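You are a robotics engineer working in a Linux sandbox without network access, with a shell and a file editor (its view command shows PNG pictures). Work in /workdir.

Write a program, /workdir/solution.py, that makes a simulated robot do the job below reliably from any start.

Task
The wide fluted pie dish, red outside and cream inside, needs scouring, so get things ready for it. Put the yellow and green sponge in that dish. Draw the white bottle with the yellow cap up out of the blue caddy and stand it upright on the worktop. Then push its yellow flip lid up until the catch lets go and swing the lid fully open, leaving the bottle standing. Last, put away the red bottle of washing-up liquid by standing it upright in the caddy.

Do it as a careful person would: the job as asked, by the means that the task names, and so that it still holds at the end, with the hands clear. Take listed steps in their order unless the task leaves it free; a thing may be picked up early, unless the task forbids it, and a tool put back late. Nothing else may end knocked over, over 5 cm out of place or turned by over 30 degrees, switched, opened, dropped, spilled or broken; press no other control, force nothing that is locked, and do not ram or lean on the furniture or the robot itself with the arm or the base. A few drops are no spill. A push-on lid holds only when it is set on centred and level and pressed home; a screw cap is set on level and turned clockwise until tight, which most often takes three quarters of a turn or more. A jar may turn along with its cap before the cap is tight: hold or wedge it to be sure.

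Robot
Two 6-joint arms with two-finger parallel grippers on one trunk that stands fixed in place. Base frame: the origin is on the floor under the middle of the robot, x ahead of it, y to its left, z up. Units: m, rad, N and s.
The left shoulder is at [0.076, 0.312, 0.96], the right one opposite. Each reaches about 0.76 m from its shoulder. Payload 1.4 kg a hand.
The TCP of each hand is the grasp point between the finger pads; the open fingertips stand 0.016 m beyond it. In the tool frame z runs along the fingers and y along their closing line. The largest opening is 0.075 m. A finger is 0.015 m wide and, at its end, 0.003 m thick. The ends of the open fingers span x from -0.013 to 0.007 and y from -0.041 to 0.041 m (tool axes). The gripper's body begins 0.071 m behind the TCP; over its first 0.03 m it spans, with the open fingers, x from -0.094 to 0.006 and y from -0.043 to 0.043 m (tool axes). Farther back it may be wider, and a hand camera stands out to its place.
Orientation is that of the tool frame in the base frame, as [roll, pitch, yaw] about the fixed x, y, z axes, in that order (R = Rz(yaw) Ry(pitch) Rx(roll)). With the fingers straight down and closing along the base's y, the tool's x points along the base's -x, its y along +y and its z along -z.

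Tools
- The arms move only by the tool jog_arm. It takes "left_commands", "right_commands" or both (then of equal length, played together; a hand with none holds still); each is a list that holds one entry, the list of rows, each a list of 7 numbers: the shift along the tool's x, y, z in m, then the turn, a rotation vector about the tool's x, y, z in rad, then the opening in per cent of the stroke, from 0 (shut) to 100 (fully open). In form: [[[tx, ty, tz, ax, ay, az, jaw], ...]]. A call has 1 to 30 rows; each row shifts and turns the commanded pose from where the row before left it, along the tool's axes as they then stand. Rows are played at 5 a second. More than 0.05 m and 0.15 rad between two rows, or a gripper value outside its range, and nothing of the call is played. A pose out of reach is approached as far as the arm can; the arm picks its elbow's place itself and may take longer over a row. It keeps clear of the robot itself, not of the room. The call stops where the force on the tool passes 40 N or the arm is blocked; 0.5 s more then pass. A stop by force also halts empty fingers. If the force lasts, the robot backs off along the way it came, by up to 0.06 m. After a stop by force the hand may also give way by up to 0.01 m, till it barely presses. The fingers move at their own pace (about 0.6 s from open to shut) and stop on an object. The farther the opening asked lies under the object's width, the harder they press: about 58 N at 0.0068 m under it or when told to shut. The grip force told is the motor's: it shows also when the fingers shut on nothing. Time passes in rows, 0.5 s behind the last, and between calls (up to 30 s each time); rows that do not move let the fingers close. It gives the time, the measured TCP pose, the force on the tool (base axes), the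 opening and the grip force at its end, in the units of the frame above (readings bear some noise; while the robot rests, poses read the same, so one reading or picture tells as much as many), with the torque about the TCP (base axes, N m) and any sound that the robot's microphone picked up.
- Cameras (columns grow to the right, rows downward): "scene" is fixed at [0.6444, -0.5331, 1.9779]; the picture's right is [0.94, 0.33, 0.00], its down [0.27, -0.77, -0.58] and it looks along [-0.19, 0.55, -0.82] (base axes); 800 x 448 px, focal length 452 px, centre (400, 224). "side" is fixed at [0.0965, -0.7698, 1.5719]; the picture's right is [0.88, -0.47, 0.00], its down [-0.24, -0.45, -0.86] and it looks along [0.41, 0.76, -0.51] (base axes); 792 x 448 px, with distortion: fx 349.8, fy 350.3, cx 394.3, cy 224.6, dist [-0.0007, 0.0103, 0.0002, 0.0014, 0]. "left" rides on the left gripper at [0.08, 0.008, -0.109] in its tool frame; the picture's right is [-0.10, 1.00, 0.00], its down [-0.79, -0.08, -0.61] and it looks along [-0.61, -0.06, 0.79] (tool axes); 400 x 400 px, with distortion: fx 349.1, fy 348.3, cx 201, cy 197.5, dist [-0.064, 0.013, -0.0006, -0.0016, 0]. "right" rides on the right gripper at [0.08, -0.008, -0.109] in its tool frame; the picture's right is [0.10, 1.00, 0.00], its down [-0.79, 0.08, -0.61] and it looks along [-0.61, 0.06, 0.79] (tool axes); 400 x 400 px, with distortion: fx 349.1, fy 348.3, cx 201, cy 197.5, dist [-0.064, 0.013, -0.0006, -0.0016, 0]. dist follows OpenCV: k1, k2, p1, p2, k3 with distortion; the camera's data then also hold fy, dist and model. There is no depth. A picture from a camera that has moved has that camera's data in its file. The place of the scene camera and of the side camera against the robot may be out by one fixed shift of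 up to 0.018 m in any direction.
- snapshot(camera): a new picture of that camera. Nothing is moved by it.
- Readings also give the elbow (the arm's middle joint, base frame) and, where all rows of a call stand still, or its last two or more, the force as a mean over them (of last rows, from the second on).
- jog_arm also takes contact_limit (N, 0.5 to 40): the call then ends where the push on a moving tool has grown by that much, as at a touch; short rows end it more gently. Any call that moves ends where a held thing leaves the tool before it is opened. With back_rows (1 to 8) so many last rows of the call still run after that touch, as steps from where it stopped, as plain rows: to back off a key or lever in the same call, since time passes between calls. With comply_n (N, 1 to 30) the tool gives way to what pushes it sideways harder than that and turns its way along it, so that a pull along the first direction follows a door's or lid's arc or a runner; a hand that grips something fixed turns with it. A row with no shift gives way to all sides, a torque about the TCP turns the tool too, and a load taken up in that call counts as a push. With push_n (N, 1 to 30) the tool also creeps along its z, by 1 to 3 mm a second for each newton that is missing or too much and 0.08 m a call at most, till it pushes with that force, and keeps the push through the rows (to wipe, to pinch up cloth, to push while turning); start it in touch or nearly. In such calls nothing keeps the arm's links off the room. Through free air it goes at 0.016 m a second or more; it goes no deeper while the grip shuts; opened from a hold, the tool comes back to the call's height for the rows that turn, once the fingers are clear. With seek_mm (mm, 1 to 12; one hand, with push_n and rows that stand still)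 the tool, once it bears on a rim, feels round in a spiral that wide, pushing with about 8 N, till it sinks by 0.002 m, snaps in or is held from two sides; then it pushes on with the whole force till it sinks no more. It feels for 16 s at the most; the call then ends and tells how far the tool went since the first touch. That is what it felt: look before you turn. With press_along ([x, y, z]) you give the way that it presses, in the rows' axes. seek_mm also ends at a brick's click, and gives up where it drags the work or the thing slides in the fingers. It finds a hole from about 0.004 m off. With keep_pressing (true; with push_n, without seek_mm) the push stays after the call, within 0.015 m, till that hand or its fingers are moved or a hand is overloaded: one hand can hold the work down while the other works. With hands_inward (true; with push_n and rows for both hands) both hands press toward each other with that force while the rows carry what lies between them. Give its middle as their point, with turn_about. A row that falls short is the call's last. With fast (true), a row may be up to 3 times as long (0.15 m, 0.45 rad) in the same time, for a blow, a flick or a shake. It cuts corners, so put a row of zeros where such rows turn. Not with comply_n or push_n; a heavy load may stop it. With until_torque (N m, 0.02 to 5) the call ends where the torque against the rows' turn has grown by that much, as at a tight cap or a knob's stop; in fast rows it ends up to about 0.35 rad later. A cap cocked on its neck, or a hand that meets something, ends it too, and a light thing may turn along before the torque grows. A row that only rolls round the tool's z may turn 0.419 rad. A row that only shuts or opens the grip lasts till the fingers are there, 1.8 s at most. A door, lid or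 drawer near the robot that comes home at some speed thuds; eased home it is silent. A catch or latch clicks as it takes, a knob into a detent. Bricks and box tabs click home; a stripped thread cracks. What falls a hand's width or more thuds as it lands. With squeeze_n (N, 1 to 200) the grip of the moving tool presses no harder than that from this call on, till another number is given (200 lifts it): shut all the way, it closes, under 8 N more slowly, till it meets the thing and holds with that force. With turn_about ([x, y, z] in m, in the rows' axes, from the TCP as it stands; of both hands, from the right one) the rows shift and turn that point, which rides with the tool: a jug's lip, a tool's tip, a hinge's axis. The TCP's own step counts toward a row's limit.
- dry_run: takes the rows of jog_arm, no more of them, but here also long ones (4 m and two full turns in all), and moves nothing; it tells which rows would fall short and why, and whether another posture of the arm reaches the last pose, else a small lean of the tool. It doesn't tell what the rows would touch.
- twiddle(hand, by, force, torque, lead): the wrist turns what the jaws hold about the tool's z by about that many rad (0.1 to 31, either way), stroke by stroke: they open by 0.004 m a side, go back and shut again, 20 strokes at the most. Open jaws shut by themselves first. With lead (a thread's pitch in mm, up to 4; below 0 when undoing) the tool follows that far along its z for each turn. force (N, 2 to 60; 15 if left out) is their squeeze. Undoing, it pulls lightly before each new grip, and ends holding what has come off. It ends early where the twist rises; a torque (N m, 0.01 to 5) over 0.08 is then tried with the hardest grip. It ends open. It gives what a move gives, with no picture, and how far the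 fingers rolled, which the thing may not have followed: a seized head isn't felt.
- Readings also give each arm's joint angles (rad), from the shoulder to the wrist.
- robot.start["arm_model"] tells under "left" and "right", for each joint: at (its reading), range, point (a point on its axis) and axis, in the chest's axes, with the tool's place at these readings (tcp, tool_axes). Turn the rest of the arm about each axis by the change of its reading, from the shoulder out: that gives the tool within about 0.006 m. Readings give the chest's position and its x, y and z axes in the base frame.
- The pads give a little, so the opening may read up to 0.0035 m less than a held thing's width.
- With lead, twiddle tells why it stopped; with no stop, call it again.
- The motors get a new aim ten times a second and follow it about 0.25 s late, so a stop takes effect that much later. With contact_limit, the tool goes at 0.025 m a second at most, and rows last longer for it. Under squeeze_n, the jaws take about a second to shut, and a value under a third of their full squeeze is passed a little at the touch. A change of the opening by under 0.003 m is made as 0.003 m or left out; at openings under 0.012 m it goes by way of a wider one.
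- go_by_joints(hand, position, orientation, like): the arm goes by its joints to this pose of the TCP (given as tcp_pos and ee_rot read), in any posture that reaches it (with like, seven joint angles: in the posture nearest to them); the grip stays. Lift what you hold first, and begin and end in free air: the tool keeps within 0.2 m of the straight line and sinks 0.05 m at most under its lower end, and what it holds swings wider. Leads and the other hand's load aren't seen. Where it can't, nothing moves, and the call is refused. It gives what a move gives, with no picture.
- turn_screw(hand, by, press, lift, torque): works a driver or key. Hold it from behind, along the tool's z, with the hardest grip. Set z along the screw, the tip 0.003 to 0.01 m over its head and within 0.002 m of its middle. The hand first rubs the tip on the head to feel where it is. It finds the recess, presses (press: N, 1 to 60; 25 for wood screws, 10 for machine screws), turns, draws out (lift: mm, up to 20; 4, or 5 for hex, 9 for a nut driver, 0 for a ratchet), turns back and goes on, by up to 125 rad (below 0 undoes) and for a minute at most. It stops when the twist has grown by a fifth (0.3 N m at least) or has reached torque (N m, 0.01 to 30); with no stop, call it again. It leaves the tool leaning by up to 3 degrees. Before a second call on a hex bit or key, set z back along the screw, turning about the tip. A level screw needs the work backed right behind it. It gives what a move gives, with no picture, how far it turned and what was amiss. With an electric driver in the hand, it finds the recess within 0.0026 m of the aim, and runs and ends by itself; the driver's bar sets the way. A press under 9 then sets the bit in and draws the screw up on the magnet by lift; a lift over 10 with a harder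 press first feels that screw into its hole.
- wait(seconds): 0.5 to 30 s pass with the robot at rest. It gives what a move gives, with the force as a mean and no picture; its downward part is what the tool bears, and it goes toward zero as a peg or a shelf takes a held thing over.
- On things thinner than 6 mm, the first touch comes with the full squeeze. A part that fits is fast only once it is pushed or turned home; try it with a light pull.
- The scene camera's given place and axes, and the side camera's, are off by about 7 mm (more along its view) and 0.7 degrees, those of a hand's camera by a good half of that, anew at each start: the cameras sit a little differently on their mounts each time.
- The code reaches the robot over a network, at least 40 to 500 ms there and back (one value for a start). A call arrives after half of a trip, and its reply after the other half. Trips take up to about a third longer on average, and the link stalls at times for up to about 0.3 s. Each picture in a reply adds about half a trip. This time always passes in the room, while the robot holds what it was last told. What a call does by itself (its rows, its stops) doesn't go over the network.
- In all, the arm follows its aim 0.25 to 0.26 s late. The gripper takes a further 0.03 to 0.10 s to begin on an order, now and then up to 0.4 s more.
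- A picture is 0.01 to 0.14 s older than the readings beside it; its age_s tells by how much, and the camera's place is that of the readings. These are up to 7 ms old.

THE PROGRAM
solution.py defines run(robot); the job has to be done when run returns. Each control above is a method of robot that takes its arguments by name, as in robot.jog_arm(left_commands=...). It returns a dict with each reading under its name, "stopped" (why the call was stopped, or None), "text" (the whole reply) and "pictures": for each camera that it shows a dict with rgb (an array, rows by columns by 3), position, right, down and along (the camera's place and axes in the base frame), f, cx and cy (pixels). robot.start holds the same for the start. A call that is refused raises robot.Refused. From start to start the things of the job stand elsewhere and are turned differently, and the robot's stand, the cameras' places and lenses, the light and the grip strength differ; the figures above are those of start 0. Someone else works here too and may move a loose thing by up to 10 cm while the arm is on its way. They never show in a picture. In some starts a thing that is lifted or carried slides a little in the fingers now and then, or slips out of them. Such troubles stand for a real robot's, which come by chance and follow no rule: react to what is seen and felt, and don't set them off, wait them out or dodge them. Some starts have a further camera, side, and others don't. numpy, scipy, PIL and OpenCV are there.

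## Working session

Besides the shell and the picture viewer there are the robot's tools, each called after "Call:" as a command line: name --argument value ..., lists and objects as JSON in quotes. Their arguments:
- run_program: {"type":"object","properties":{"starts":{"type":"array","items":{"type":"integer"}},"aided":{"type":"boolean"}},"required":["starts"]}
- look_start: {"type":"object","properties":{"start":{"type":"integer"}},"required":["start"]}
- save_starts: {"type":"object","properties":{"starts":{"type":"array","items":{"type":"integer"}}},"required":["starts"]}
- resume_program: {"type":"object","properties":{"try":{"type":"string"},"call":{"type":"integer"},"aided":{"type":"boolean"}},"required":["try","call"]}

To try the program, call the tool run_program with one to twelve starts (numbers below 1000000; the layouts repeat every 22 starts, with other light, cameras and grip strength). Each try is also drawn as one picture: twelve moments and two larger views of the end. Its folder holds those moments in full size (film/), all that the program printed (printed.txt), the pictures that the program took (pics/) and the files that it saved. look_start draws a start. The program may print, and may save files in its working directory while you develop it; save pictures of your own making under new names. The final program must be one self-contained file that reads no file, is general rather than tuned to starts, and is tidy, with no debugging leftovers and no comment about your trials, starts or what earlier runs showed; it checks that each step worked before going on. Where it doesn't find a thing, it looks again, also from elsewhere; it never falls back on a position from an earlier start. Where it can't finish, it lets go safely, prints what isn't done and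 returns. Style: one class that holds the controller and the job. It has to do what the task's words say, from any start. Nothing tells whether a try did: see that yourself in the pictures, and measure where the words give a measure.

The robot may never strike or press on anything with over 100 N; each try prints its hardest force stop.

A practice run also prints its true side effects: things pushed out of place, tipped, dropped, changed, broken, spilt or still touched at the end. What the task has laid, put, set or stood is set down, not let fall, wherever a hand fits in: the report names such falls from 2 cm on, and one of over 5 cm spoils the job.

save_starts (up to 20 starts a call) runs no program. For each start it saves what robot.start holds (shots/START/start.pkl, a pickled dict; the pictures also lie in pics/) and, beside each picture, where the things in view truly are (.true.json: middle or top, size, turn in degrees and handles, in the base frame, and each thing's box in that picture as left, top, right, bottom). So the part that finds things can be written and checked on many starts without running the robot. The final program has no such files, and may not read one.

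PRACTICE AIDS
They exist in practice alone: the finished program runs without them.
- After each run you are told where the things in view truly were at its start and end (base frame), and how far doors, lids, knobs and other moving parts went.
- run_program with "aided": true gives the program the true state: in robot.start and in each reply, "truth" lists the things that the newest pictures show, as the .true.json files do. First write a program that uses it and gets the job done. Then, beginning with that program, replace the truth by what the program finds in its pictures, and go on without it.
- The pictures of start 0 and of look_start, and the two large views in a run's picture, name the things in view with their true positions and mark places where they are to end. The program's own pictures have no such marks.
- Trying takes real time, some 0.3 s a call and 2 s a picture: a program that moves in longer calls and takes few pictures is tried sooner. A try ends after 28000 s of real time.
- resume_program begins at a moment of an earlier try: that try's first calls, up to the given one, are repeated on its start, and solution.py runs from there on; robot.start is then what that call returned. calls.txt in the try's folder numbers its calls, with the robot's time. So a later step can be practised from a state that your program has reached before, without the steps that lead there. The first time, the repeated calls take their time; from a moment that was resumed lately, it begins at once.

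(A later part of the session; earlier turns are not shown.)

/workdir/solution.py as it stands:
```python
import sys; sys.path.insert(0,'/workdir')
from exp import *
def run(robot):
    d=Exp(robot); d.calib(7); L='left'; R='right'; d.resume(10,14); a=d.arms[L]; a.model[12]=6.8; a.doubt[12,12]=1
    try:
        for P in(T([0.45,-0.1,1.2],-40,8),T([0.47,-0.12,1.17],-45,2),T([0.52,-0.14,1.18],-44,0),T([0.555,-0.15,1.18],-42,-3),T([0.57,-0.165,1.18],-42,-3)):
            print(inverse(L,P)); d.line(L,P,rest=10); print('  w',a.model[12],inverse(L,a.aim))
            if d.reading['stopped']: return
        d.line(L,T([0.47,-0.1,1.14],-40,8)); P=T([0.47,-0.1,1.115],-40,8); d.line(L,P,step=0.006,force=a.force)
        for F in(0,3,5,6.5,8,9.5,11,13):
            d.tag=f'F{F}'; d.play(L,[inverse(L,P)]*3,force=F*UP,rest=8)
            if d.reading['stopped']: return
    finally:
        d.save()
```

```bash
cd /workdir; cat src/z2_look.py src/z3_plan.py
```

```text
    # ---- looking

    def picture(self, camera):
        return self.robot.snapshot(camera=camera)['pictures'][camera]

    def calibrate(self, hand, picture):
        """Find how the hand's camera sits on its mount from where it shows the open fingertips. Tells if that worked."""
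        pose, view = self.pose(hand), make_view(picture)
        view.position, view.axes = (view.position - pose[:3, 3]) @ pose[:3, :3], view.axes @ pose[:3, :3]
        tips, steps = [piece('dark', FINGERTIP), piece('dark', FINGERTIP * MIRROR)], np.arange(-0.009, 0.0091, 0.0015)
        _, state = search(view, tips, np.zeros((1, 6)), mesh(steps, steps, steps) @ view.axes, 0.0015)
        state, support = fit(view, tips, state, np.zeros(6), [0.006] * 3 + [0.008] * 3)
        if support > 0.5:
            self.arms[hand].mount = state
        return support > 0.5

    def hand_view(self, hand):
        view, pose = make_view(self.picture(hand)), self.pose(hand)
        mend = pose @ np.linalg.inv(pose @ frame_of(self.arms[hand].mount))
        view.position, view.axes, view.glint = carried(mend, view.position[None])[0], view.axes @ mend[:3, :3].T, 17
        finger = FINGER + [0, (self.gap(hand) - STROKE) / 2, 0]
        for part in (finger, finger * MIRROR, PALM):
            hide(view, carried(pose, part))
        view.clear = cv2.erode(view.clear, np.ones((5, 5), np.uint8))
        return view

    def shift(self, hand):
        """What to add to a state to have it in terms of one arm's readings."""
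        return np.r_[self.arms[hand].offset, 0, 0, 0]

    def known(self, hand, name):
        return self.things[name] + self.shift(hand)

    def site_of(self, name):
        """What a thing stands on."""
        x, y, _ = abs(carried(np.linalg.inv(frame_of(self.things['caddy'])), self.things[name][None, :3])[0])
        if x < 0.18 and y < 0.13:
            return 'caddy'
        return 'dish' if distance(self.things[name], self.things['dish']) < 0.12 else 'worktop'

    def survey(self, least=0.0):
        """Find the things with the scene camera. Gives the names of those that have moved by more than least."""
        view, moved = make_view(self.picture('scene')), set()
        disc = ring(1, 1, 0, count=12) @ view.axes
        for hand, arm in self.arms.items():
            for centre, radius in zip(*arm_balls(hand, self.joints(hand), self.gap(hand))):
                hide(view, centre - arm.offset + (radius + 0.008) * disc)
            if arm.holds:
                self.things[arm.holds][:3] = (self.pose(hand) @ np.linalg.inv(arm.grip))[:3, 3] - arm.offset
        for name, thing in THINGS.items():
            if all(arm.holds != name for arm in self.arms.values()):
                state = find(view, thing, self.things[name]) if name in self.things else None
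                if state is None and name in self.unsure:
                    state = find(view, thing)
                if state is not None:
                    self.unsure.discard(name)
                    if name not in self.things or distance(state, self.things[name]) >= least:
                        self.things[name] = state
                        moved.add(name)
            if name in self.things and name not in self.unsure and name.endswith('bottle'):
                for _, points in thing.shape:
                    hide(view, placed(self.things[name], points * [1.15, 1.15, 1.01]))
        return moved

    def look_for(self, name):
        """Search the worktop for a thing with the hands' cameras."""
        for hand, inward in (('right', 1), ('left', -1)):
            for heading, pitch in mesh(inward * np.array([25, 50, 0]), [55, 35]) * DEG:
                self.travel(hand, resting(hand, heading, pitch))
                state = find(self.hand_view(hand), THINGS[name], heights=np.linspace(-0.04, 0.04, 5))
                if state is not None:
                    self.things[name] = np.r_[(state[:3] - self.arms[hand].offset)[:2], TOP, state[3:]]
                    self.unsure.discard(name)
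                    self.park(hand)
                    return
            self.park(hand)
        raise RuntimeError(f'the {name} is nowhere to be seen')

    def take_stock(self):
        """With the hands out of the way, find where everything is."""
        self.survey()
        for name in sorted(self.unsure):
            self.look_for(name)
        for name in ('sponge', 'white bottle', 'red bottle'):
            self.things[name][2] = TOP + SITES[self.site_of(name)].floor
        if self.border is None:
            self.border = min(state[1] for state in self.things.values()) - 0.14
        for arm in self.arms.values():
            if arm.seen:
                name, state = arm.seen
                arm.offset, arm.seen = (state - self.things[name])[:3], None

    def register(self):
        """Tie the scene camera to the arms by a look at the red bottle from above, where nothing is in the way."""
        cap = self.things['red bottle'][:3] + THINGS['red bottle'].height * UP
        heading = np.arctan2(*(cap - BASE['right'])[[1, 0]])
        self.travel('right', reaching(cap, pointing(heading, 45 * DEG), (-0.02, 0, 0.12)))
        self.sight('right', 'red bottle', 0.08)
        self.park('right')
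        self.take_stock()
        self.arms['left'].offset = self.arms['right'].offset * [1, 1, 0]
        self.registered = True

    def sight(self, hand, name, reach):
        """Look at a thing with a hand's camera and set that arm's offset by it. Gives by how much that changed."""
        arm, thing, guess = self.arms[hand], THINGS[name], self.known(hand, name)
        shape = white_bottle(self.lid) if name == 'white bottle' else thing.shape
        yaws = thing.yaws if reach > 0.03 else np.array([0])
        state, support = locate(self.hand_view(hand), shape, thing.height, guess, yaws, reach)
        if support < 0.3:
            self.unsure.add(name)
            arm.seen = None
            raise RuntimeError(f'the {hand} camera does not show the {name} where it should be')
        arm.offset, arm.seen = arm.offset + (state - guess)[:3], (name, state)
        self.things[name][3] = state[3]
        return np.linalg.norm((state - guess)[:3])

    def see_lid(self):
        """Measure how far the flip lid is open, with the right camera."""
        view, guess = self.hand_view('right'), self.known('right', 'white bottle')
        steps = np.arange(-0.008, 0.0081, 0.002)
        shifts = mesh(steps, steps, steps)
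        angles = np.arange(0, 151, 10) * DEG
        self.lid = angles[np.argmax([search(view, white_bottle(a)[:2], guess[None], shifts, 0.002)[0] for a in angles])]

    # ---- planning; a world maps the things' names to their states, or to stacks of states that they may come to have

    def blocks(self, hand, world, without=None):
        """What an arm has to keep clear of on the worktop."""
        found = [(state, block) for name, state in world.items() if name != without for block in THINGS[name].blocks]
        if self.border is not None:
            found.append((np.array([EDGE + 1, self.border - 1, 0, 0, 0, 0]), [0.97, 1, 0.001, 0.09, 0]))
        if self.lid and without != 'white bottle':
            lid = frame_of(world['white bottle']) @ frame(1.7 * HINGE, np.eye(3))
            found.append((state_of(lid), [0.02, 0.02, 0.02, 0.24, 0]))
        return [(state + self.shift(hand), block) for state, block in found]

    def margin(self, hand, joints, opening, blocks, weight=0.0, first=0):
        """How clear the arm is of the blocks, of its joints' ends and, from its first ball on, of the furniture."""
        centres, radii = arm_balls(hand, joints, opening)
        centres = centres - self.arms[hand].offset * UP
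        aims = joints - yielding(hand, joints, -weight * UP) if weight else joints
        return np.min([room(centres, radii, blocks), 0.15 * slack(aims),
                       room(centres[..., first:, :], radii[first:], FURNITURE)], 0)

    def load_margin(self, hand, name, poses, blocks):
        return room(carried(poses, THINGS[name].hull) - self.arms[hand].offset * UP, 0.0, blocks)

    def handling_margins(self, hand, name, blocks, pose, laden):
        """Margins of the open hand on its way to or from a pose on a thing, and of poses in which it carries that."""
        thing, empty = THINGS[name], np.stack([backed(pose, way) for way in (0, 0.045, 0.1)])
        return [*self.margin(hand, inverse(hand, empty), STROKE, blocks, 0, 2 * len(FINGER_BALLS)),
                *self.margin(hand, inverse(hand, laden), thing.width, blocks, thing.weight, 2 * len(FINGER_BALLS))]

    def lid_margins(self, world, choice):
        left, right = (world['white bottle'] + self.shift(hand) for hand in ('left', 'right'))
        holds = inverse('left', np.stack([backed(holding(left, choice), way) for way in (0, 0.045, 0.1)]))
        touches = [([0, -0.085, 0.21], 0.0), ([0, -0.02, 0.26], 0.0), lid_arc(0.0), lid_arc(165 * DEG)]
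        flips = inverse('right', np.stack([touching(right, choice, *touch) for touch in touches]))
        centres, radii = arm_balls('left', holds[0], STROKE)
        return [*self.margin('left', holds, STROKE, self.blocks('left', world, 'white bottle')),
                *self.margin('right', flips, 0.0, self.blocks('right', world, 'white bottle')),
                *apart(arm_balls('right', flips, 0.0), (centres + (right - left)[..., None, :3], radii))]

    def origin(self, hand, world, site):
        return world.get(site, np.array([0, 0, TOP, 0, 0, 0])) + self.shift(hand)

    def rate_legs(self, legs, choices):
        """Margins and dislike of choices for carrying things leg by leg; a leg is (thing, hand, site)."""
        world, sites, margins, dislike = dict(self.things), {}, [], 0
        for (name, hand, site), choice in zip(legs, np.split(choices, len(legs), 1)):
            state, blocks, grip = world[name] + self.shift(hand), self.blocks(hand, world, name), self.arms[hand].grip
            if sites or self.arms[hand].holds != name:
                pose, lift = grip_on(name, state, choice[:, :4]), SITES[sites.get(name, self.site_of(name))].lift
                laden = np.stack([shifted(pose, part * lift * UP) for part in (0.5, 1)])
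                margins += self.handling_margins(hand, name, blocks, pose, laden)
                grip = held_as(name, state, choice[:, :4])
            hover, end = landing(name, site, self.origin(hand, world, site), grip, choice[:, 4:])
            descent = np.linspace(hover, end, 4)
            margins += self.handling_margins(hand, name, blocks, end @ grip, descent @ grip)
            margins += [*self.load_margin(hand, name, descent, blocks)]
            world[name], sites[name] = state_of(end) - self.shift(hand), site
            if site == 'worktop':
                margins.append(self.load_margin(hand, name, end, [(at, [*block[:4], 0]) for at, block in blocks]) - 0.02)
                if name == 'white bottle':
                    margins += self.lid_margins(world, np.tile(np.mean(LID_CHOICES, 1), (len(choice), 1)))
            _, _, tilt, off, x, y, lean, short, _ = choice.T
            dislike = dislike + (tilt / 0.35) ** 2 + (off / 0.05) ** 2 + (lean / 0.7) ** 2 + short
            if site == 'dish':
                dislike = dislike + (x * x + y * y) / 0.06 ** 2
        return margins, dislike

    def choose(self, rate, bounds):
        """The choice with the most room and the least dislike, with its cost and its least margin."""
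        def cost(choices):
            margins, dislike = rate(choices)
            return crowding(np.array(margins)).sum(0) + dislike

        choice, least = minimise(cost, bounds, self.random, rounds=2 * len(bounds) + 4)
        return SimpleNamespace(choice=choice, cost=least, margin=np.min(rate(choice[None])[0]))

    def plan(self, *legs):
        bounds = [bound for name, _, site in legs for bound in [HEADINGS, *THINGS[name].grips, *SITES[site].bounds, HEADINGS]]
        plan = self.choose(lambda choices: self.rate_legs(legs, choices), bounds)
        plan.legs = legs
        return plan

    def best_plan(self, name, site, aside=()):
        """Plan to bring a thing to a site: straight, or else after setting it or another thing down elsewhere."""
        plans = [self.plan((name, hand, site)) for hand in BASE]
        if max(plan.margin for plan in plans) < 0.012:
            plans += [self.plan((first, hand, 'worktop'), (name, then, site))
                      for first in (name, *aside) for hand in BASE for then in BASE]
        plan = min(plans, key=lambda plan: plan.cost + 0.7 * len(plan.legs))
        if plan.margin < 0:
            raise RuntimeError(f'there is no room to move the {name}')
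        return plan
```

```bash
cd /workdir; cat src/z4_steps.py; cat tools/mock3.py; cat tools/build.py
```

```text
    # ---- handling

    def close_in(self, hand, name, pose_on):
        """Bring the open hand to a pose on a thing, which pose_on gives from its state, looking again on the way."""
        self.travel(hand, backed(pose_on(self.known(hand, name)), 0.1))
        if self.sight(hand, name, 0.06) > 0.03:
            raise RuntimeError(f'the {name} is not where it was expected')
        for _ in range(3):
            self.line(hand, backed(pose_on(self.known(hand, name)), 0.045))
            self.settle(hand)
            if self.sight(hand, name, 0.025) < 0.006:
                break
        self.line(hand, pose_on(self.known(hand, name)), 0.012, np.zeros(3))
        if np.linalg.norm(self.miss(hand)[:2]) > 0.012:
            raise RuntimeError(f'the {hand} hand does not get to the {name}')
        self.arms[hand].seen = None

    def shut_on(self, hand, name, width):
        self.unsure.add(name)
        self.jaws(hand, 0, THINGS[name].squeeze)
        if abs(self.gap(hand) - width) > 0.3 * width:
            raise RuntimeError(f'the {hand} hand has missed the {name}')

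    def pick_up(self, plan):
        name, hand, _ = plan.legs[0]
        arm, thing, choice = self.arms[hand], THINGS[name], plan.choice[:4]
        if name == 'sponge':
            choice[0] -= wrap(choice[0] - self.things[name][3], np.pi)
        self.close_in(hand, name, lambda state: grip_on(name, state, choice))
        self.shut_on(hand, name, thing.width)
        arm.holds, arm.grip = name, held_as(name, self.known(hand, name), choice)
        arm.spot = carried(np.linalg.inv(arm.grip), thing.middle * UP[None])[0]
        start = self.target(hand)
        self.line(hand, shifted(start, 0.025 * UP), 0.005, -thing.weight * UP)
        self.bear(hand, thing.weight)
        self.learn(hand)
        self.line(hand, shifted(start, SITES[self.site_of(name)].lift * UP), 0.015)

    def set_down(self, legs):
        """Carry what is held to the first leg's site and stand it there."""
        name, hand, site = legs[0]
        arm = self.arms[hand]
        self.survey(0.02)
        for _ in range(3):
            plan = self.plan(*legs)
            if plan.margin < -0.003:
                raise RuntimeError(f'there is no room to set the {name} down')
            hover, end = landing(name, site, self.origin(hand, self.things, site), arm.grip, plan.choice[4:9])
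            self.travel(hand, hover @ arm.grip)
            if not self.survey(0.02):
                break
        self.settle(hand, 0.004)
        for pose in (straight(hover, end, 3)[0], shifted(end, 0.02 * UP)):
            self.line(hand, pose @ arm.grip, 0.012, arm.force)
            if self.miss(hand)[2] > 0.025:
                self.line(hand, hover @ arm.grip, 0.015, arm.force)
                raise RuntimeError(f'the {name} has met something on its way down')
        self.line(hand, shifted(end @ arm.grip, -0.015 * UP), 0.006, 0.6 * arm.force)
        self.line(hand, shifted(self.target(hand), self.miss(hand) * UP), 0.006, np.zeros(3))
        self.things[name] = state_of(end) - self.shift(hand)
        self.let_go(hand)

    def let_go(self, hand):
        """Open the hand, draw it back and park it."""
        arm = self.arms[hand]
        arm.holds = arm.grip = None
        self.bear(hand, 0.0)
        self.jaws(hand, STROKE)
        if slack(inverse(hand, backed(self.target(hand), 0.09))) > 0 and self.target(hand)[0, 3] > EDGE - 0.04:
            self.line(hand, backed(self.target(hand), 0.09), 0.015)
        self.park(hand)

    def bring(self, name, site, aside=()):
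        """Take a thing one leg further on its way to a site."""
        if not any(arm.holds for arm in self.arms.values()):
            plan = self.best_plan(name, site, aside)
            self.legs = plan.legs
            self.pick_up(plan)
        self.set_down(self.legs)

    # ---- the flip lid

    def open_lid(self):
        """Hold the white bottle with the left hand, and pop its lid and swing it open with the right fingertips."""
        name = 'white bottle'
        plan = self.choose(lambda choices: (self.lid_margins(self.things, choices), choices[:, 2] ** 2), LID_CHOICES)
        if plan.margin < 0.003:
            return self.bring(name, 'worktop')

        def touch(*point_and_pitch):
            return touching(self.known('right', name), plan.choice, *point_and_pitch)

        self.close_in('left', name, lambda state: holding(state, plan.choice))
        self.shut_on('left', name, 0.046)
        self.jaws('right', 0)
        self.arms['right'].spot = np.array(NAIL)
        self.travel('right', touch([0, -0.085, 0.21]))
        self.sight('right', name, 0.05)
        for _ in range(6):
            self.line('right', touch([0, -0.05, 0.21]))
            self.see_lid()
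            if self.lid > 135 * DEG:
                break
            self.things[name][3] = np.arctan2(-self.pose('left')[0, 1], self.pose('left')[1, 1])
            if self.lid < 15 * DEG:
                self.pop_lid(touch)
            else:
                self.swing_lid(touch)
        self.line('right', touch([0, -0.085, 0.22]))
        self.arms['right'].seen = None
        self.park('right')
        self.jaws('right', STROKE)
        self.let_go('left')

    def pop_lid(self, touch):
        """Set the fingertips against the collar under the tab and push up, harder and harder, until they come free."""
        for _ in range(3):
            self.line('right', touch([0, -0.033, 0.199]), 0.012)
            self.settle('right', 0.001)
            if self.sight('right', 'white bottle', 0.012) < 0.002:
                break
        ahead = self.target('right')[:3, 2]
        self.line('right', touch([0, -0.019, 0.199]), 0.005, -1.5 * ahead)
        goals = [inverse('right', touch([0, -0.018, 0.204]))] * 3
        for push in (2, 4, 5.5, 7, 8.5, 10, 12):
            self.play('right', goals, -push * UP - (1.5 + 0.2 * push) * ahead)
            if self.miss('right')[2] > 0.015:
                break
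        self.arms['right'].goal = self.joints('right')
        self.line('right', shifted(self.pose('right'), -0.035 * ahead), force=np.zeros(3))

    def swing_lid(self, touch):
        """Reach under the raised lid and follow its arc to a little past its stop."""
        self.sight('right', 'white bottle', 0.012)
        point, pitch = lid_arc(max(self.lid - 25 * DEG, 8 * DEG))
        self.line('right', touch(point - [0, 0.012, 0], pitch), 0.01)
        angles = np.linspace(max(self.lid - 25 * DEG, 8 * DEG), 165 * DEG, 18)
        self.play('right', [inverse('right', touch(*lid_arc(angle))) for angle in angles], np.zeros(3))
        self.line('right', touch([0, 0.01, 0.255], 25 * DEG), 0.012)
        self.line('right', touch([0, -0.04, 0.24]))

    # ---- the job

    def get_ready(self):
        calibrated = {hand: self.calibrate(hand, self.robot.start['pictures'][hand]) for hand in BASE}
        for hand in BASE:
            self.line(hand, frame([EDGE - 0.09, self.pose(hand)[1, 3], 1.0], pointing(0.0, 80 * DEG)))
            if not calibrated[hand]:
                self.swing(hand, inverse(hand, resting(hand)), inverse(hand, shifted(resting(hand, pitch=-10 * DEG), [0.04, 0, 0.12])))
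                self.calibrate(hand, self.picture(hand))
            self.swing(hand, inverse(hand, resting(hand)))

    def recover(self):
        """After a mishap, keep what is still held; clear the other hands out of the way."""
        for hand in ('right', 'left'):
            arm = self.arms[hand]
            if arm.holds and self.gap(hand) > 0.4 * THINGS[arm.holds].width:
                self.line(hand, shifted(self.target(hand), 0.02 * UP))
            else:
                self.let_go(hand)

    def steps_left(self):
        """The steps that are not known to be done, each with its action."""
        known = not self.unsure - {arm.holds for arm in self.arms.values()} and len(self.things) == len(THINGS)
        sites = {name: self.site_of(name) for name in THINGS if name not in self.unsure} if known else {}
        steps = [('put the sponge in the dish', lambda: self.bring('sponge', 'dish', ['red bottle']),
                  sites.get('sponge') == 'dish' and distance(self.things['sponge'], self.things['dish']) < 0.065),
                 ('stand the white bottle on the worktop', lambda: self.bring('white bottle', 'worktop'),
                  sites.get('white bottle') == 'worktop'),
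                 ('open the flip lid', self.open_lid, self.lid > 135 * DEG),
                 ('stand the red bottle in the caddy', lambda: self.bring('red bottle', 'caddy'),
                  sites.get('red bottle') == 'caddy')]
        return [(text, action) for text, action, done in steps if not done]

    def run(self):
        self.get_ready()
        mishap = False
        for _ in range(24):
            try:
                if mishap:
                    mishap = False
                    self.recover()
                if not any(arm.holds for arm in self.arms.values()):
                    self.take_stock()
                if not self.registered:
                    self.register()
                steps = self.steps_left()
                if not steps:
                    print('The job is done.')
                    return
                print('Next:', steps[0][0])
                steps[0][1]()
            except (RuntimeError, self.robot.Refused) as trouble:
                print('Trouble:', trouble)
                mishap = True
        for text, _ in self.steps_left():
            print('Not done:', text)


def run(robot):
    Job(robot).run()
from dims import *
import job
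KEY=dict(white='white bottle',red='red bottle')
class R:
    class Refused(Exception): pass
class M(Job):
    def __init__(s,i,T=None,verbose=False):
        st,T0=load(i); r=R(); r.start=st; super().__init__(r); s.W={KEY.get(k,k):v.copy() for k,v in (T or T0).items()}; s.rows=0; s.calls=0; s.pics=0; s.tl=0.; s.verbose=verbose; s.worst=[]; s.out=[]
    def calibrate(s,h,p): return True
    def jog(s,h,rows,**o): s.rows+=len(rows); s.calls+=1
    def play(s,h,goals,force=None):
        goals=np.atleast_2d(goals); a=s.arms[h]
        if slack(goals).min()<-0.02: raise RuntimeError('out of reach')
        s.rows+=len(goals)+1; s.calls+=1; a.goal=goals[-1]; P=forward(h,a.goal)[0]; a.aim=P
        if force is not None and force[2]<-6.9: P=shifted(P,0.05*UP); s.tl=31*DEG
        s.reading[h+'_tcp_pos']=P[:3,3]; s.reading[h+'_ee_rot']=Rotation.from_matrix(P[:3,:3]).as_euler('xyz')
        if a.holds: s.W[a.holds]=state_of(P@np.linalg.inv(a.grip))
    def jaws(s,h,o,squeeze=200): s.reading[h+'_finger_gap']=o; s.calls+=1; s.rows+=3
    def shut_on(s,h,n,w): s.unsure.add(n); s.reading[h+'_finger_gap']=w
    def survey(s,least=0):
        s.pics+=1; held={a.holds for a in s.arms.values()}
        for n in s.W:
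            s.things[n]=s.W[n].copy()
            if n not in held: s.unsure.discard(n)
        return set()
    def sight(s,*a): s.pics+=1; return 0
    def see_lid(s): s.pics+=1; s.lid=s.tl
    def swing_lid(s,t): super().swing_lid(t); s.tl=150*DEG
    def swing(s,h,*p,**k):
        a=s.arms[h]; c=np.array([a.goal,*p]); q=np.linspace(c[:-1],c[1:],30)
        if s.things:
            b=s.blocks(h,s.things,a.holds); m=s.margin(h,q,s.gap(h),b,a.model[12]).min()
            if a.holds: m=min(m,s.load_margin(h,a.holds,forward(h,q)[0]@np.linalg.inv(a.grip),b).min())
            s.out.append(f"{m*1e3:.0f}")
        super().swing(h,*p,**k)
    def best_plan(s,*a):
        p=super().best_plan(*a); s.out.append('|'+'+'.join(f'{n[0]}{h[0].upper()}{t[0]}' for n,h,t in p.legs)+f'({p.margin*1e3:.0f})'); return p
    def open_lid(s): s.out.append('|lid'); super().open_lid()
def go(i,T=None):
    m=M(i,T); t=time.time()
    job.print=lambda *a:m.out.append('\n     !!'+' '.join(map(str,a))) if a[0] not in('Next:','The job is done.') else 0
    m.run(); print(i,f'{time.time()-t:.0f}s rows {m.rows} calls {m.calls} pics {m.pics}',*m.out,flush=True)
if __name__=='__main__':
    for i in range(int(sys.argv[1]),int(sys.argv[2])): go(i)
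import glob,sys
src=''.join(open(f).read() for f in sorted(glob.glob('/workdir/src/*.py')))
open('/workdir/job.py','w').write(src)
if len(sys.argv)>1: open('/workdir/solution.py','w').write(src)
```

```bash
cd /workdir; cat exp.py; cat tools/dims.py; cat tools/pics.py; cat tools/s1.py; ls runs; cat devlib.py
```

```text
import sys,os,pickle,time,copy,glob
sys.path[:0]=['/workdir','/workdir/tools']
import job
from job import *
from he import handeye,handview,locate,tcp
np.set_printoptions(precision=4,suppress=True,linewidth=220)
rad=np.radians
WH=YELLOW_CAP+WHITE_SHOULDER; RD=RED_BODY[:3]+WHITE_CAP
class Spy:
    def __init__(s,r): s.r=r; s.start=r.start; s.Refused=r.Refused; s.log=[]; s.truth={}; s.note(r.start)
    def note(s,rep):
        s.log.append(rep); t=rep.get('truth')
        if t:
            for x in (t['things'] if isinstance(t,dict) else t): s.truth[x['name']]=x
        if rep.get('stopped'): print('  !!stopped',rep['stopped'])
        for k in rep:
            if any(w in k for w in('reach','sound','hear','short','clear')): print('  !!',k,rep[k])
        return rep
    def __getattr__(s,n): return lambda **k:s.note(getattr(s.r,n)(**k))
class Exp(Job):
    def __init__(s,robot): super().__init__(Spy(robot)); s.tag=''; s.quiet=False; s.states={}; s.off=0
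    def calib(s,n):
        st=pickle.load(open(f'/workdir/shots/{n}/start.pkl','rb'))
        s.M={h:handeye(st['pictures'][h],*tcp(st,h))[:2] for h in('left','right')}
    def play(s,h,*a,**k):
        super().play(h,*a,**k)
        s.states[s.off+len(s.robot.log)-1]=copy.deepcopy((s.arms,s.reading|{'pictures':{}}))
        if s.quiet: return
        A=s.arms[h]; P=s.pose(h); G=forward(h,A.goal)[0]
        print(f"[{s.off+len(s.robot.log)-1}] {s.reading['time']} {s.tag} {h[0]} p={P[:3,3]} e={np.round((P-G)[:3,3]*1e3,1)} dq={np.round((s.joints(h)-A.goal)*1e3)} aim={np.round((P-A.aim)[:3,3]*1e3)} {np.degrees(np.linalg.norm(turn_between(P[:3,:3],A.aim[:3,:3]))):.1f} f={np.round(A.model[:6]*1e3)} felt={s.felt(h):.1f} gap={s.gap(h)}")
    def true(s,n):
        x=s.robot.truth[n]; return np.array([*x['centre'][:2],x['foot_top_z'][0],np.radians(x['yaw']),0,0])
    def tell(s,cam='side',names=('cream cleaner','cream cleaner flip lid')):
        s.robot.snapshot(camera=cam)
        print('    T',*[{k:v for k,v in s.robot.truth[n].items() if k in('centre','yaw','tilt','now','foot_top_z')} for n in names])
    def snap(s,c): return s.robot.snapshot(camera=c)['pictures'][c]
    def see(s,h,shape,guess):
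        P=s.pose(h); v=handview(s.snap(h),P[:3,3],P[:3,:3],s.M[h],s.gap(h))
        st,sup=locate(v,shape,guess); print('   see',h,placed(st,UP*0.2),np.round(np.degrees(st[3:]),1),round(sup,2)); return st
    def save(s): pickle.dump(s.robot.log,open('log.pkl','wb')); pickle.dump(s.states,open('states.pkl','wb'))
    def resume(s,run,k):
        old,r=pickle.load(open(glob.glob(f'/workdir/runs/{run:03d}_*')[0]+'/states.pkl','rb'))[k]; s.reading=r|s.reading; s.off=k
        for h in old: s.arms[h].__dict__.update(old[h].__dict__)
def T(p,h,pi,r=0): return frame(p,pointing(rad(h),rad(pi),rad(r)))
import sys,pickle,json,time,glob; sys.path[:0]=['/workdir/tools','/workdir']
from job import *; from mont import mont
np.set_printoptions(precision=4,suppress=True,linewidth=200)
NAMES=dict(dish='pie dish',caddy='carry caddy',white='cream cleaner',red='washing-up liquid')
def states(things):
    d={x['name']:x for x in things}; T={}
    for k,n in NAMES.items():
        if n in d: x=d[n]; T[k]=np.array([*x['centre'][:2],x['foot_top_z'][0],np.radians(x['yaw']),0,0])
    if 'sponge' in d:
        c=np.array(d['sponge']['corners']); e=[c[1]-c[0],c[2]-c[1]]; e=max(e,key=lambda v:np.hypot(v[0],v[1]))
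        T['sponge']=np.array([*d['sponge']['centre'][:2],d['sponge']['centre'][2]-0.016,np.arctan2(e[1],e[0]),0,0])
    return T
def load(i):
    s=pickle.load(open(f'/workdir/shots/{i}/start.pkl','rb')); T={}
    for f in glob.glob(f'/workdir/shots/{i}/pics/*.true.json'): T.update(states(json.load(open(f))['things']))
    return s,T
def draw(v,items,sc=1):
    rgb=v.rgb.copy(); rgb[...,0]+=50*(1-v.clear)
    im=cv2.resize(rgb.clip(0,255).astype(np.uint8),None,fx=sc,fy=sc,interpolation=cv2.INTER_CUBIC)
    for shape,st in items:
        sp,n,_=outline(v,shape,st)
        for u in (project(v,placed(st,sp))+0.5)*sc-0.5: cv2.circle(im,(round(u[0]),round(u[1])),1,(0,255,0),-1)
    return im
import sys,glob,cv2,numpy as np
sys.path.insert(0,'tools')
from mont import mont
run=sys.argv[1]; pat=sys.argv[2].split(','); cols=int(sys.argv[3]); sc=float(sys.argv[4]) if len(sys.argv)>4 else 1
lo,hi=(map(int,sys.argv[5].split('-')) if len(sys.argv)>5 else (1,9999))
fs=sorted(f for p in pat for f in glob.glob(f'runs/{run}*/pics/*_{p}.png'))
ims=[]
for f in fs:
    n=int(f.split('/')[-1].split('_')[0])
    if not lo<=n<=hi: continue
    im=cv2.resize(cv2.imread(f)[:,:,::-1],None,fx=sc,fy=sc,interpolation=cv2.INTER_CUBIC if sc>1 else cv2.INTER_AREA).copy()
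    cv2.putText(im,f.split('/')[-1][:-4],(5,18),0,0.55,(255,0,255),2); ims.append(im)
mont(ims,cols,'view/p.png'); print(len(ims))
from dims import *
SH=dict(caddy=(CADDY,[-90],0.012),dish=(DISH,[0],0.008),red=(RED_BOTTLE,[0,60,120],0.005),sponge=(SPONGE,np.arange(0,180,30),0.007),white=(white_bottle(0),[-90],0.005))
for i in range(int(sys.argv[1]),int(sys.argv[2])):
    s,T=load(i)
    for c in('scene','side'):
        if c not in s['pictures']: print(i,'no side'); continue
        v=make_view(s['pictures'][c]); o=[]; t=time.time()
        for k,(sh,yaws,band) in SH.items():
            st=mesh(np.arange(0.44,0.85,0.16),np.arange(-0.56,0.5,0.16),[TOP],np.radians(yaws),[0],[0]); g=np.arange(-0.08,0.08,0.008)
            sc,b=search(v,sh,st,mesh(g,g,[0]),band)
            f,sup=fit(v,sh,b,b,np.array([.02,.02,0,.3,0,0]),(4,3,3))
            e=(f-T[k]); bad='!!!' if np.hypot(*e[:2])>0.06 else ''
            o.append(f"{k}{bad} {sc:.2f}/{sup:.2f} ({e[0]*1e3:3.0f},{e[1]*1e3:3.0f},{np.degrees(wrap(e[3],np.pi)) if k!='dish' else 0:3.0f})")
        print(f'{i:2d} {c:5s}',*o,f'{time.time()-t:.1f}s',flush=True)
003_start0
004_start0
005_start0
006_start5
007_start5
008_start5
009_start5
010_start7
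011_start7
012_start7
013_start7
014_start7
import numpy as np,pickle,time
from scipy.spatial.transform import Rotation as Rot
np.set_printoptions(precision=4,suppress=True,linewidth=200)
def rotv(v): return Rot.from_rotvec(v).as_matrix()
def logR(R): return Rot.from_matrix(R).as_rotvec()
def tool(yaw,pitch,roll=0):
    y,p=np.radians(yaw),np.radians(pitch)
    z=np.array([np.cos(y)*np.cos(p),np.sin(y)*np.cos(p),-np.sin(p)])
    yy=np.array([-np.sin(y),np.cos(y),0]); x=np.cross(yy,z)
    return np.c_[x,yy,z]@rotv([0,0,np.radians(roll)])
class Dev:
    def __init__(s,robot):
        s.r=robot; s.last=robot.start; s.log=[]; s.cmd={}; s.jaw={}
        s.truth={}; s.note(robot.start,'start')
        for h in ('left','right'):
            s.cmd[h]=s.pose(h); s.jaw[h]=min(100,s.last[h+'_finger_gap']/0.075*100)
    def note(s,rep,tag):
        if 'left_tcp_pos' in rep or 'right_tcp_pos' in rep: s.last={**s.last,**rep}
        s.log.append((tag,rep,dict(s.cmd)))
        t=rep.get('truth')
        if t:
            for x in (t['things'] if isinstance(t,dict) else t): s.truth[x['name']]=x
        return rep
    def pose(s,h): return np.array(s.last[h+'_tcp_pos']),Rot.from_euler('xyz',s.last[h+'_ee_rot']).as_matrix()
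    def show(s,h,tag=''):
        p,R=s.pose(h);c=s.cmd[h]
        print(f"[{len(s.log)-1}] {tag} t={s.last['time']} {h} p={p} err_mm={np.round((p-c[0])*1e3,1)} deg={np.round(np.degrees(logR(R@c[1].T)),1)} F={s.last[h+'_ft_force']} M={s.last[h+'_moment']} gap={s.last[h+'_finger_gap']} g={s.last[h+'_grasp_force']} stop={s.last.get('stopped')}")
    def move(s,h,p=None,R=None,jaw=None,step=0.03,ang=0.12,hold=0,tag='',**kw):
        p0,R0=s.cmd[h]; p=p0 if p is None else np.array(p,float); R=R0 if R is None else R
        if jaw is not None: s.jaw[h]=jaw
        m=pathok(h,(p0,R0),(p,R))
        if m<0: raise RuntimeError(f'unreachable {tag} {h} {p} {m}')
        w=logR(R0.T@R); n=max(1,int(np.ceil(max(np.linalg.norm(p-p0)/step,np.linalg.norm(w)/ang))))
        rows=[];Rk=R0
        for k in range(n):
            rows.append([*(Rk.T@(p-p0)/n),*(w/n),s.jaw[h]]); Rk=Rk@rotv(w/n)
        rows+=[[0]*6+[s.jaw[h]]]*hold
        s.cmd[h]=(p,R)
        for i in range(0,len(rows),30):
            rep=s.note(s.r.jog_arm(**{h+'_commands':[[[float(v) for v in r] for r in rows[i:i+30]]]},**kw),tag)
            for k in rep:
                if 'reach' in k or 'sound' in k or 'hear' in k or 'short' in k: print('   !!',k,rep[k])
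            if rep['stopped']: break
        s.show(h,tag); return rep
    def snap(s,cam,tag=''): return s.note(s.r.snapshot(camera=cam),tag or 'snap '+cam)
    def save(s,fn='log.pkl'): pickle.dump(s.log,open(fn,'wb'))

BASE={'left':np.array([0.06,0.3,0.96]),'right':np.array([0.06,-0.3,0.96])}
LF=np.hypot(0.245,0.06); AF=np.arctan2(0.06,0.245)
def ik(h,p,R):
    "returns q (heading,q2,q3,q4,q5,q6), margin (rad), elbow, j4, W"
    z,x=R[:,2],R[:,0]; W=p-0.166*z-0.044*x; v=W-BASE[h]
    a=np.arctan2(v[1],v[0]); er=np.array([np.cos(a),np.sin(a),0]); n=np.array([-np.sin(a),np.cos(a),0])
    q5=np.arcsin(np.clip(z@n,-1,1)); p4=np.arctan2(-z[2],z@er)
    d=np.cos(p4)*er-np.sin(p4)*np.array([0,0,1.]); x0=np.cross(n,d); y0=np.cross(z,x0)
    q6=np.arctan2(x@y0,x@x0)
    J=W-0.074*d; r=(J-BASE[h])@er-0.02; zz=J[2]-0.96; D=np.hypot(r,zz)
    c=(D*D+0.264**2-LF**2)/(2*D*0.264); c2=(0.264**2+LF**2-D*D)/(2*0.264*LF)
    if abs(c)>1 or abs(c2)>1: return None,-1
    q2=np.arctan2(r,zz)-np.arccos(c); q3=np.pi-np.arccos(c2)+AF; q4=p4-q2-q3+np.pi/2
    q=np.array([a,q2,q3,q4,q5,q6])
    m=min(q2+1.536,2.06-q2,q3-AF,3.05-q3,1.536-abs(q4),1.536-abs(q5),2.06-abs(q6))
    return q,m
def pathok(h,a,b):
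    w=logR(a[1].T@b[1])
    return min(ik(h,a[0]+t*(np.array(b[0])-a[0]),a[1]@rotv(w*t))[1] for t in np.linspace(0,1,21)[1:])
```

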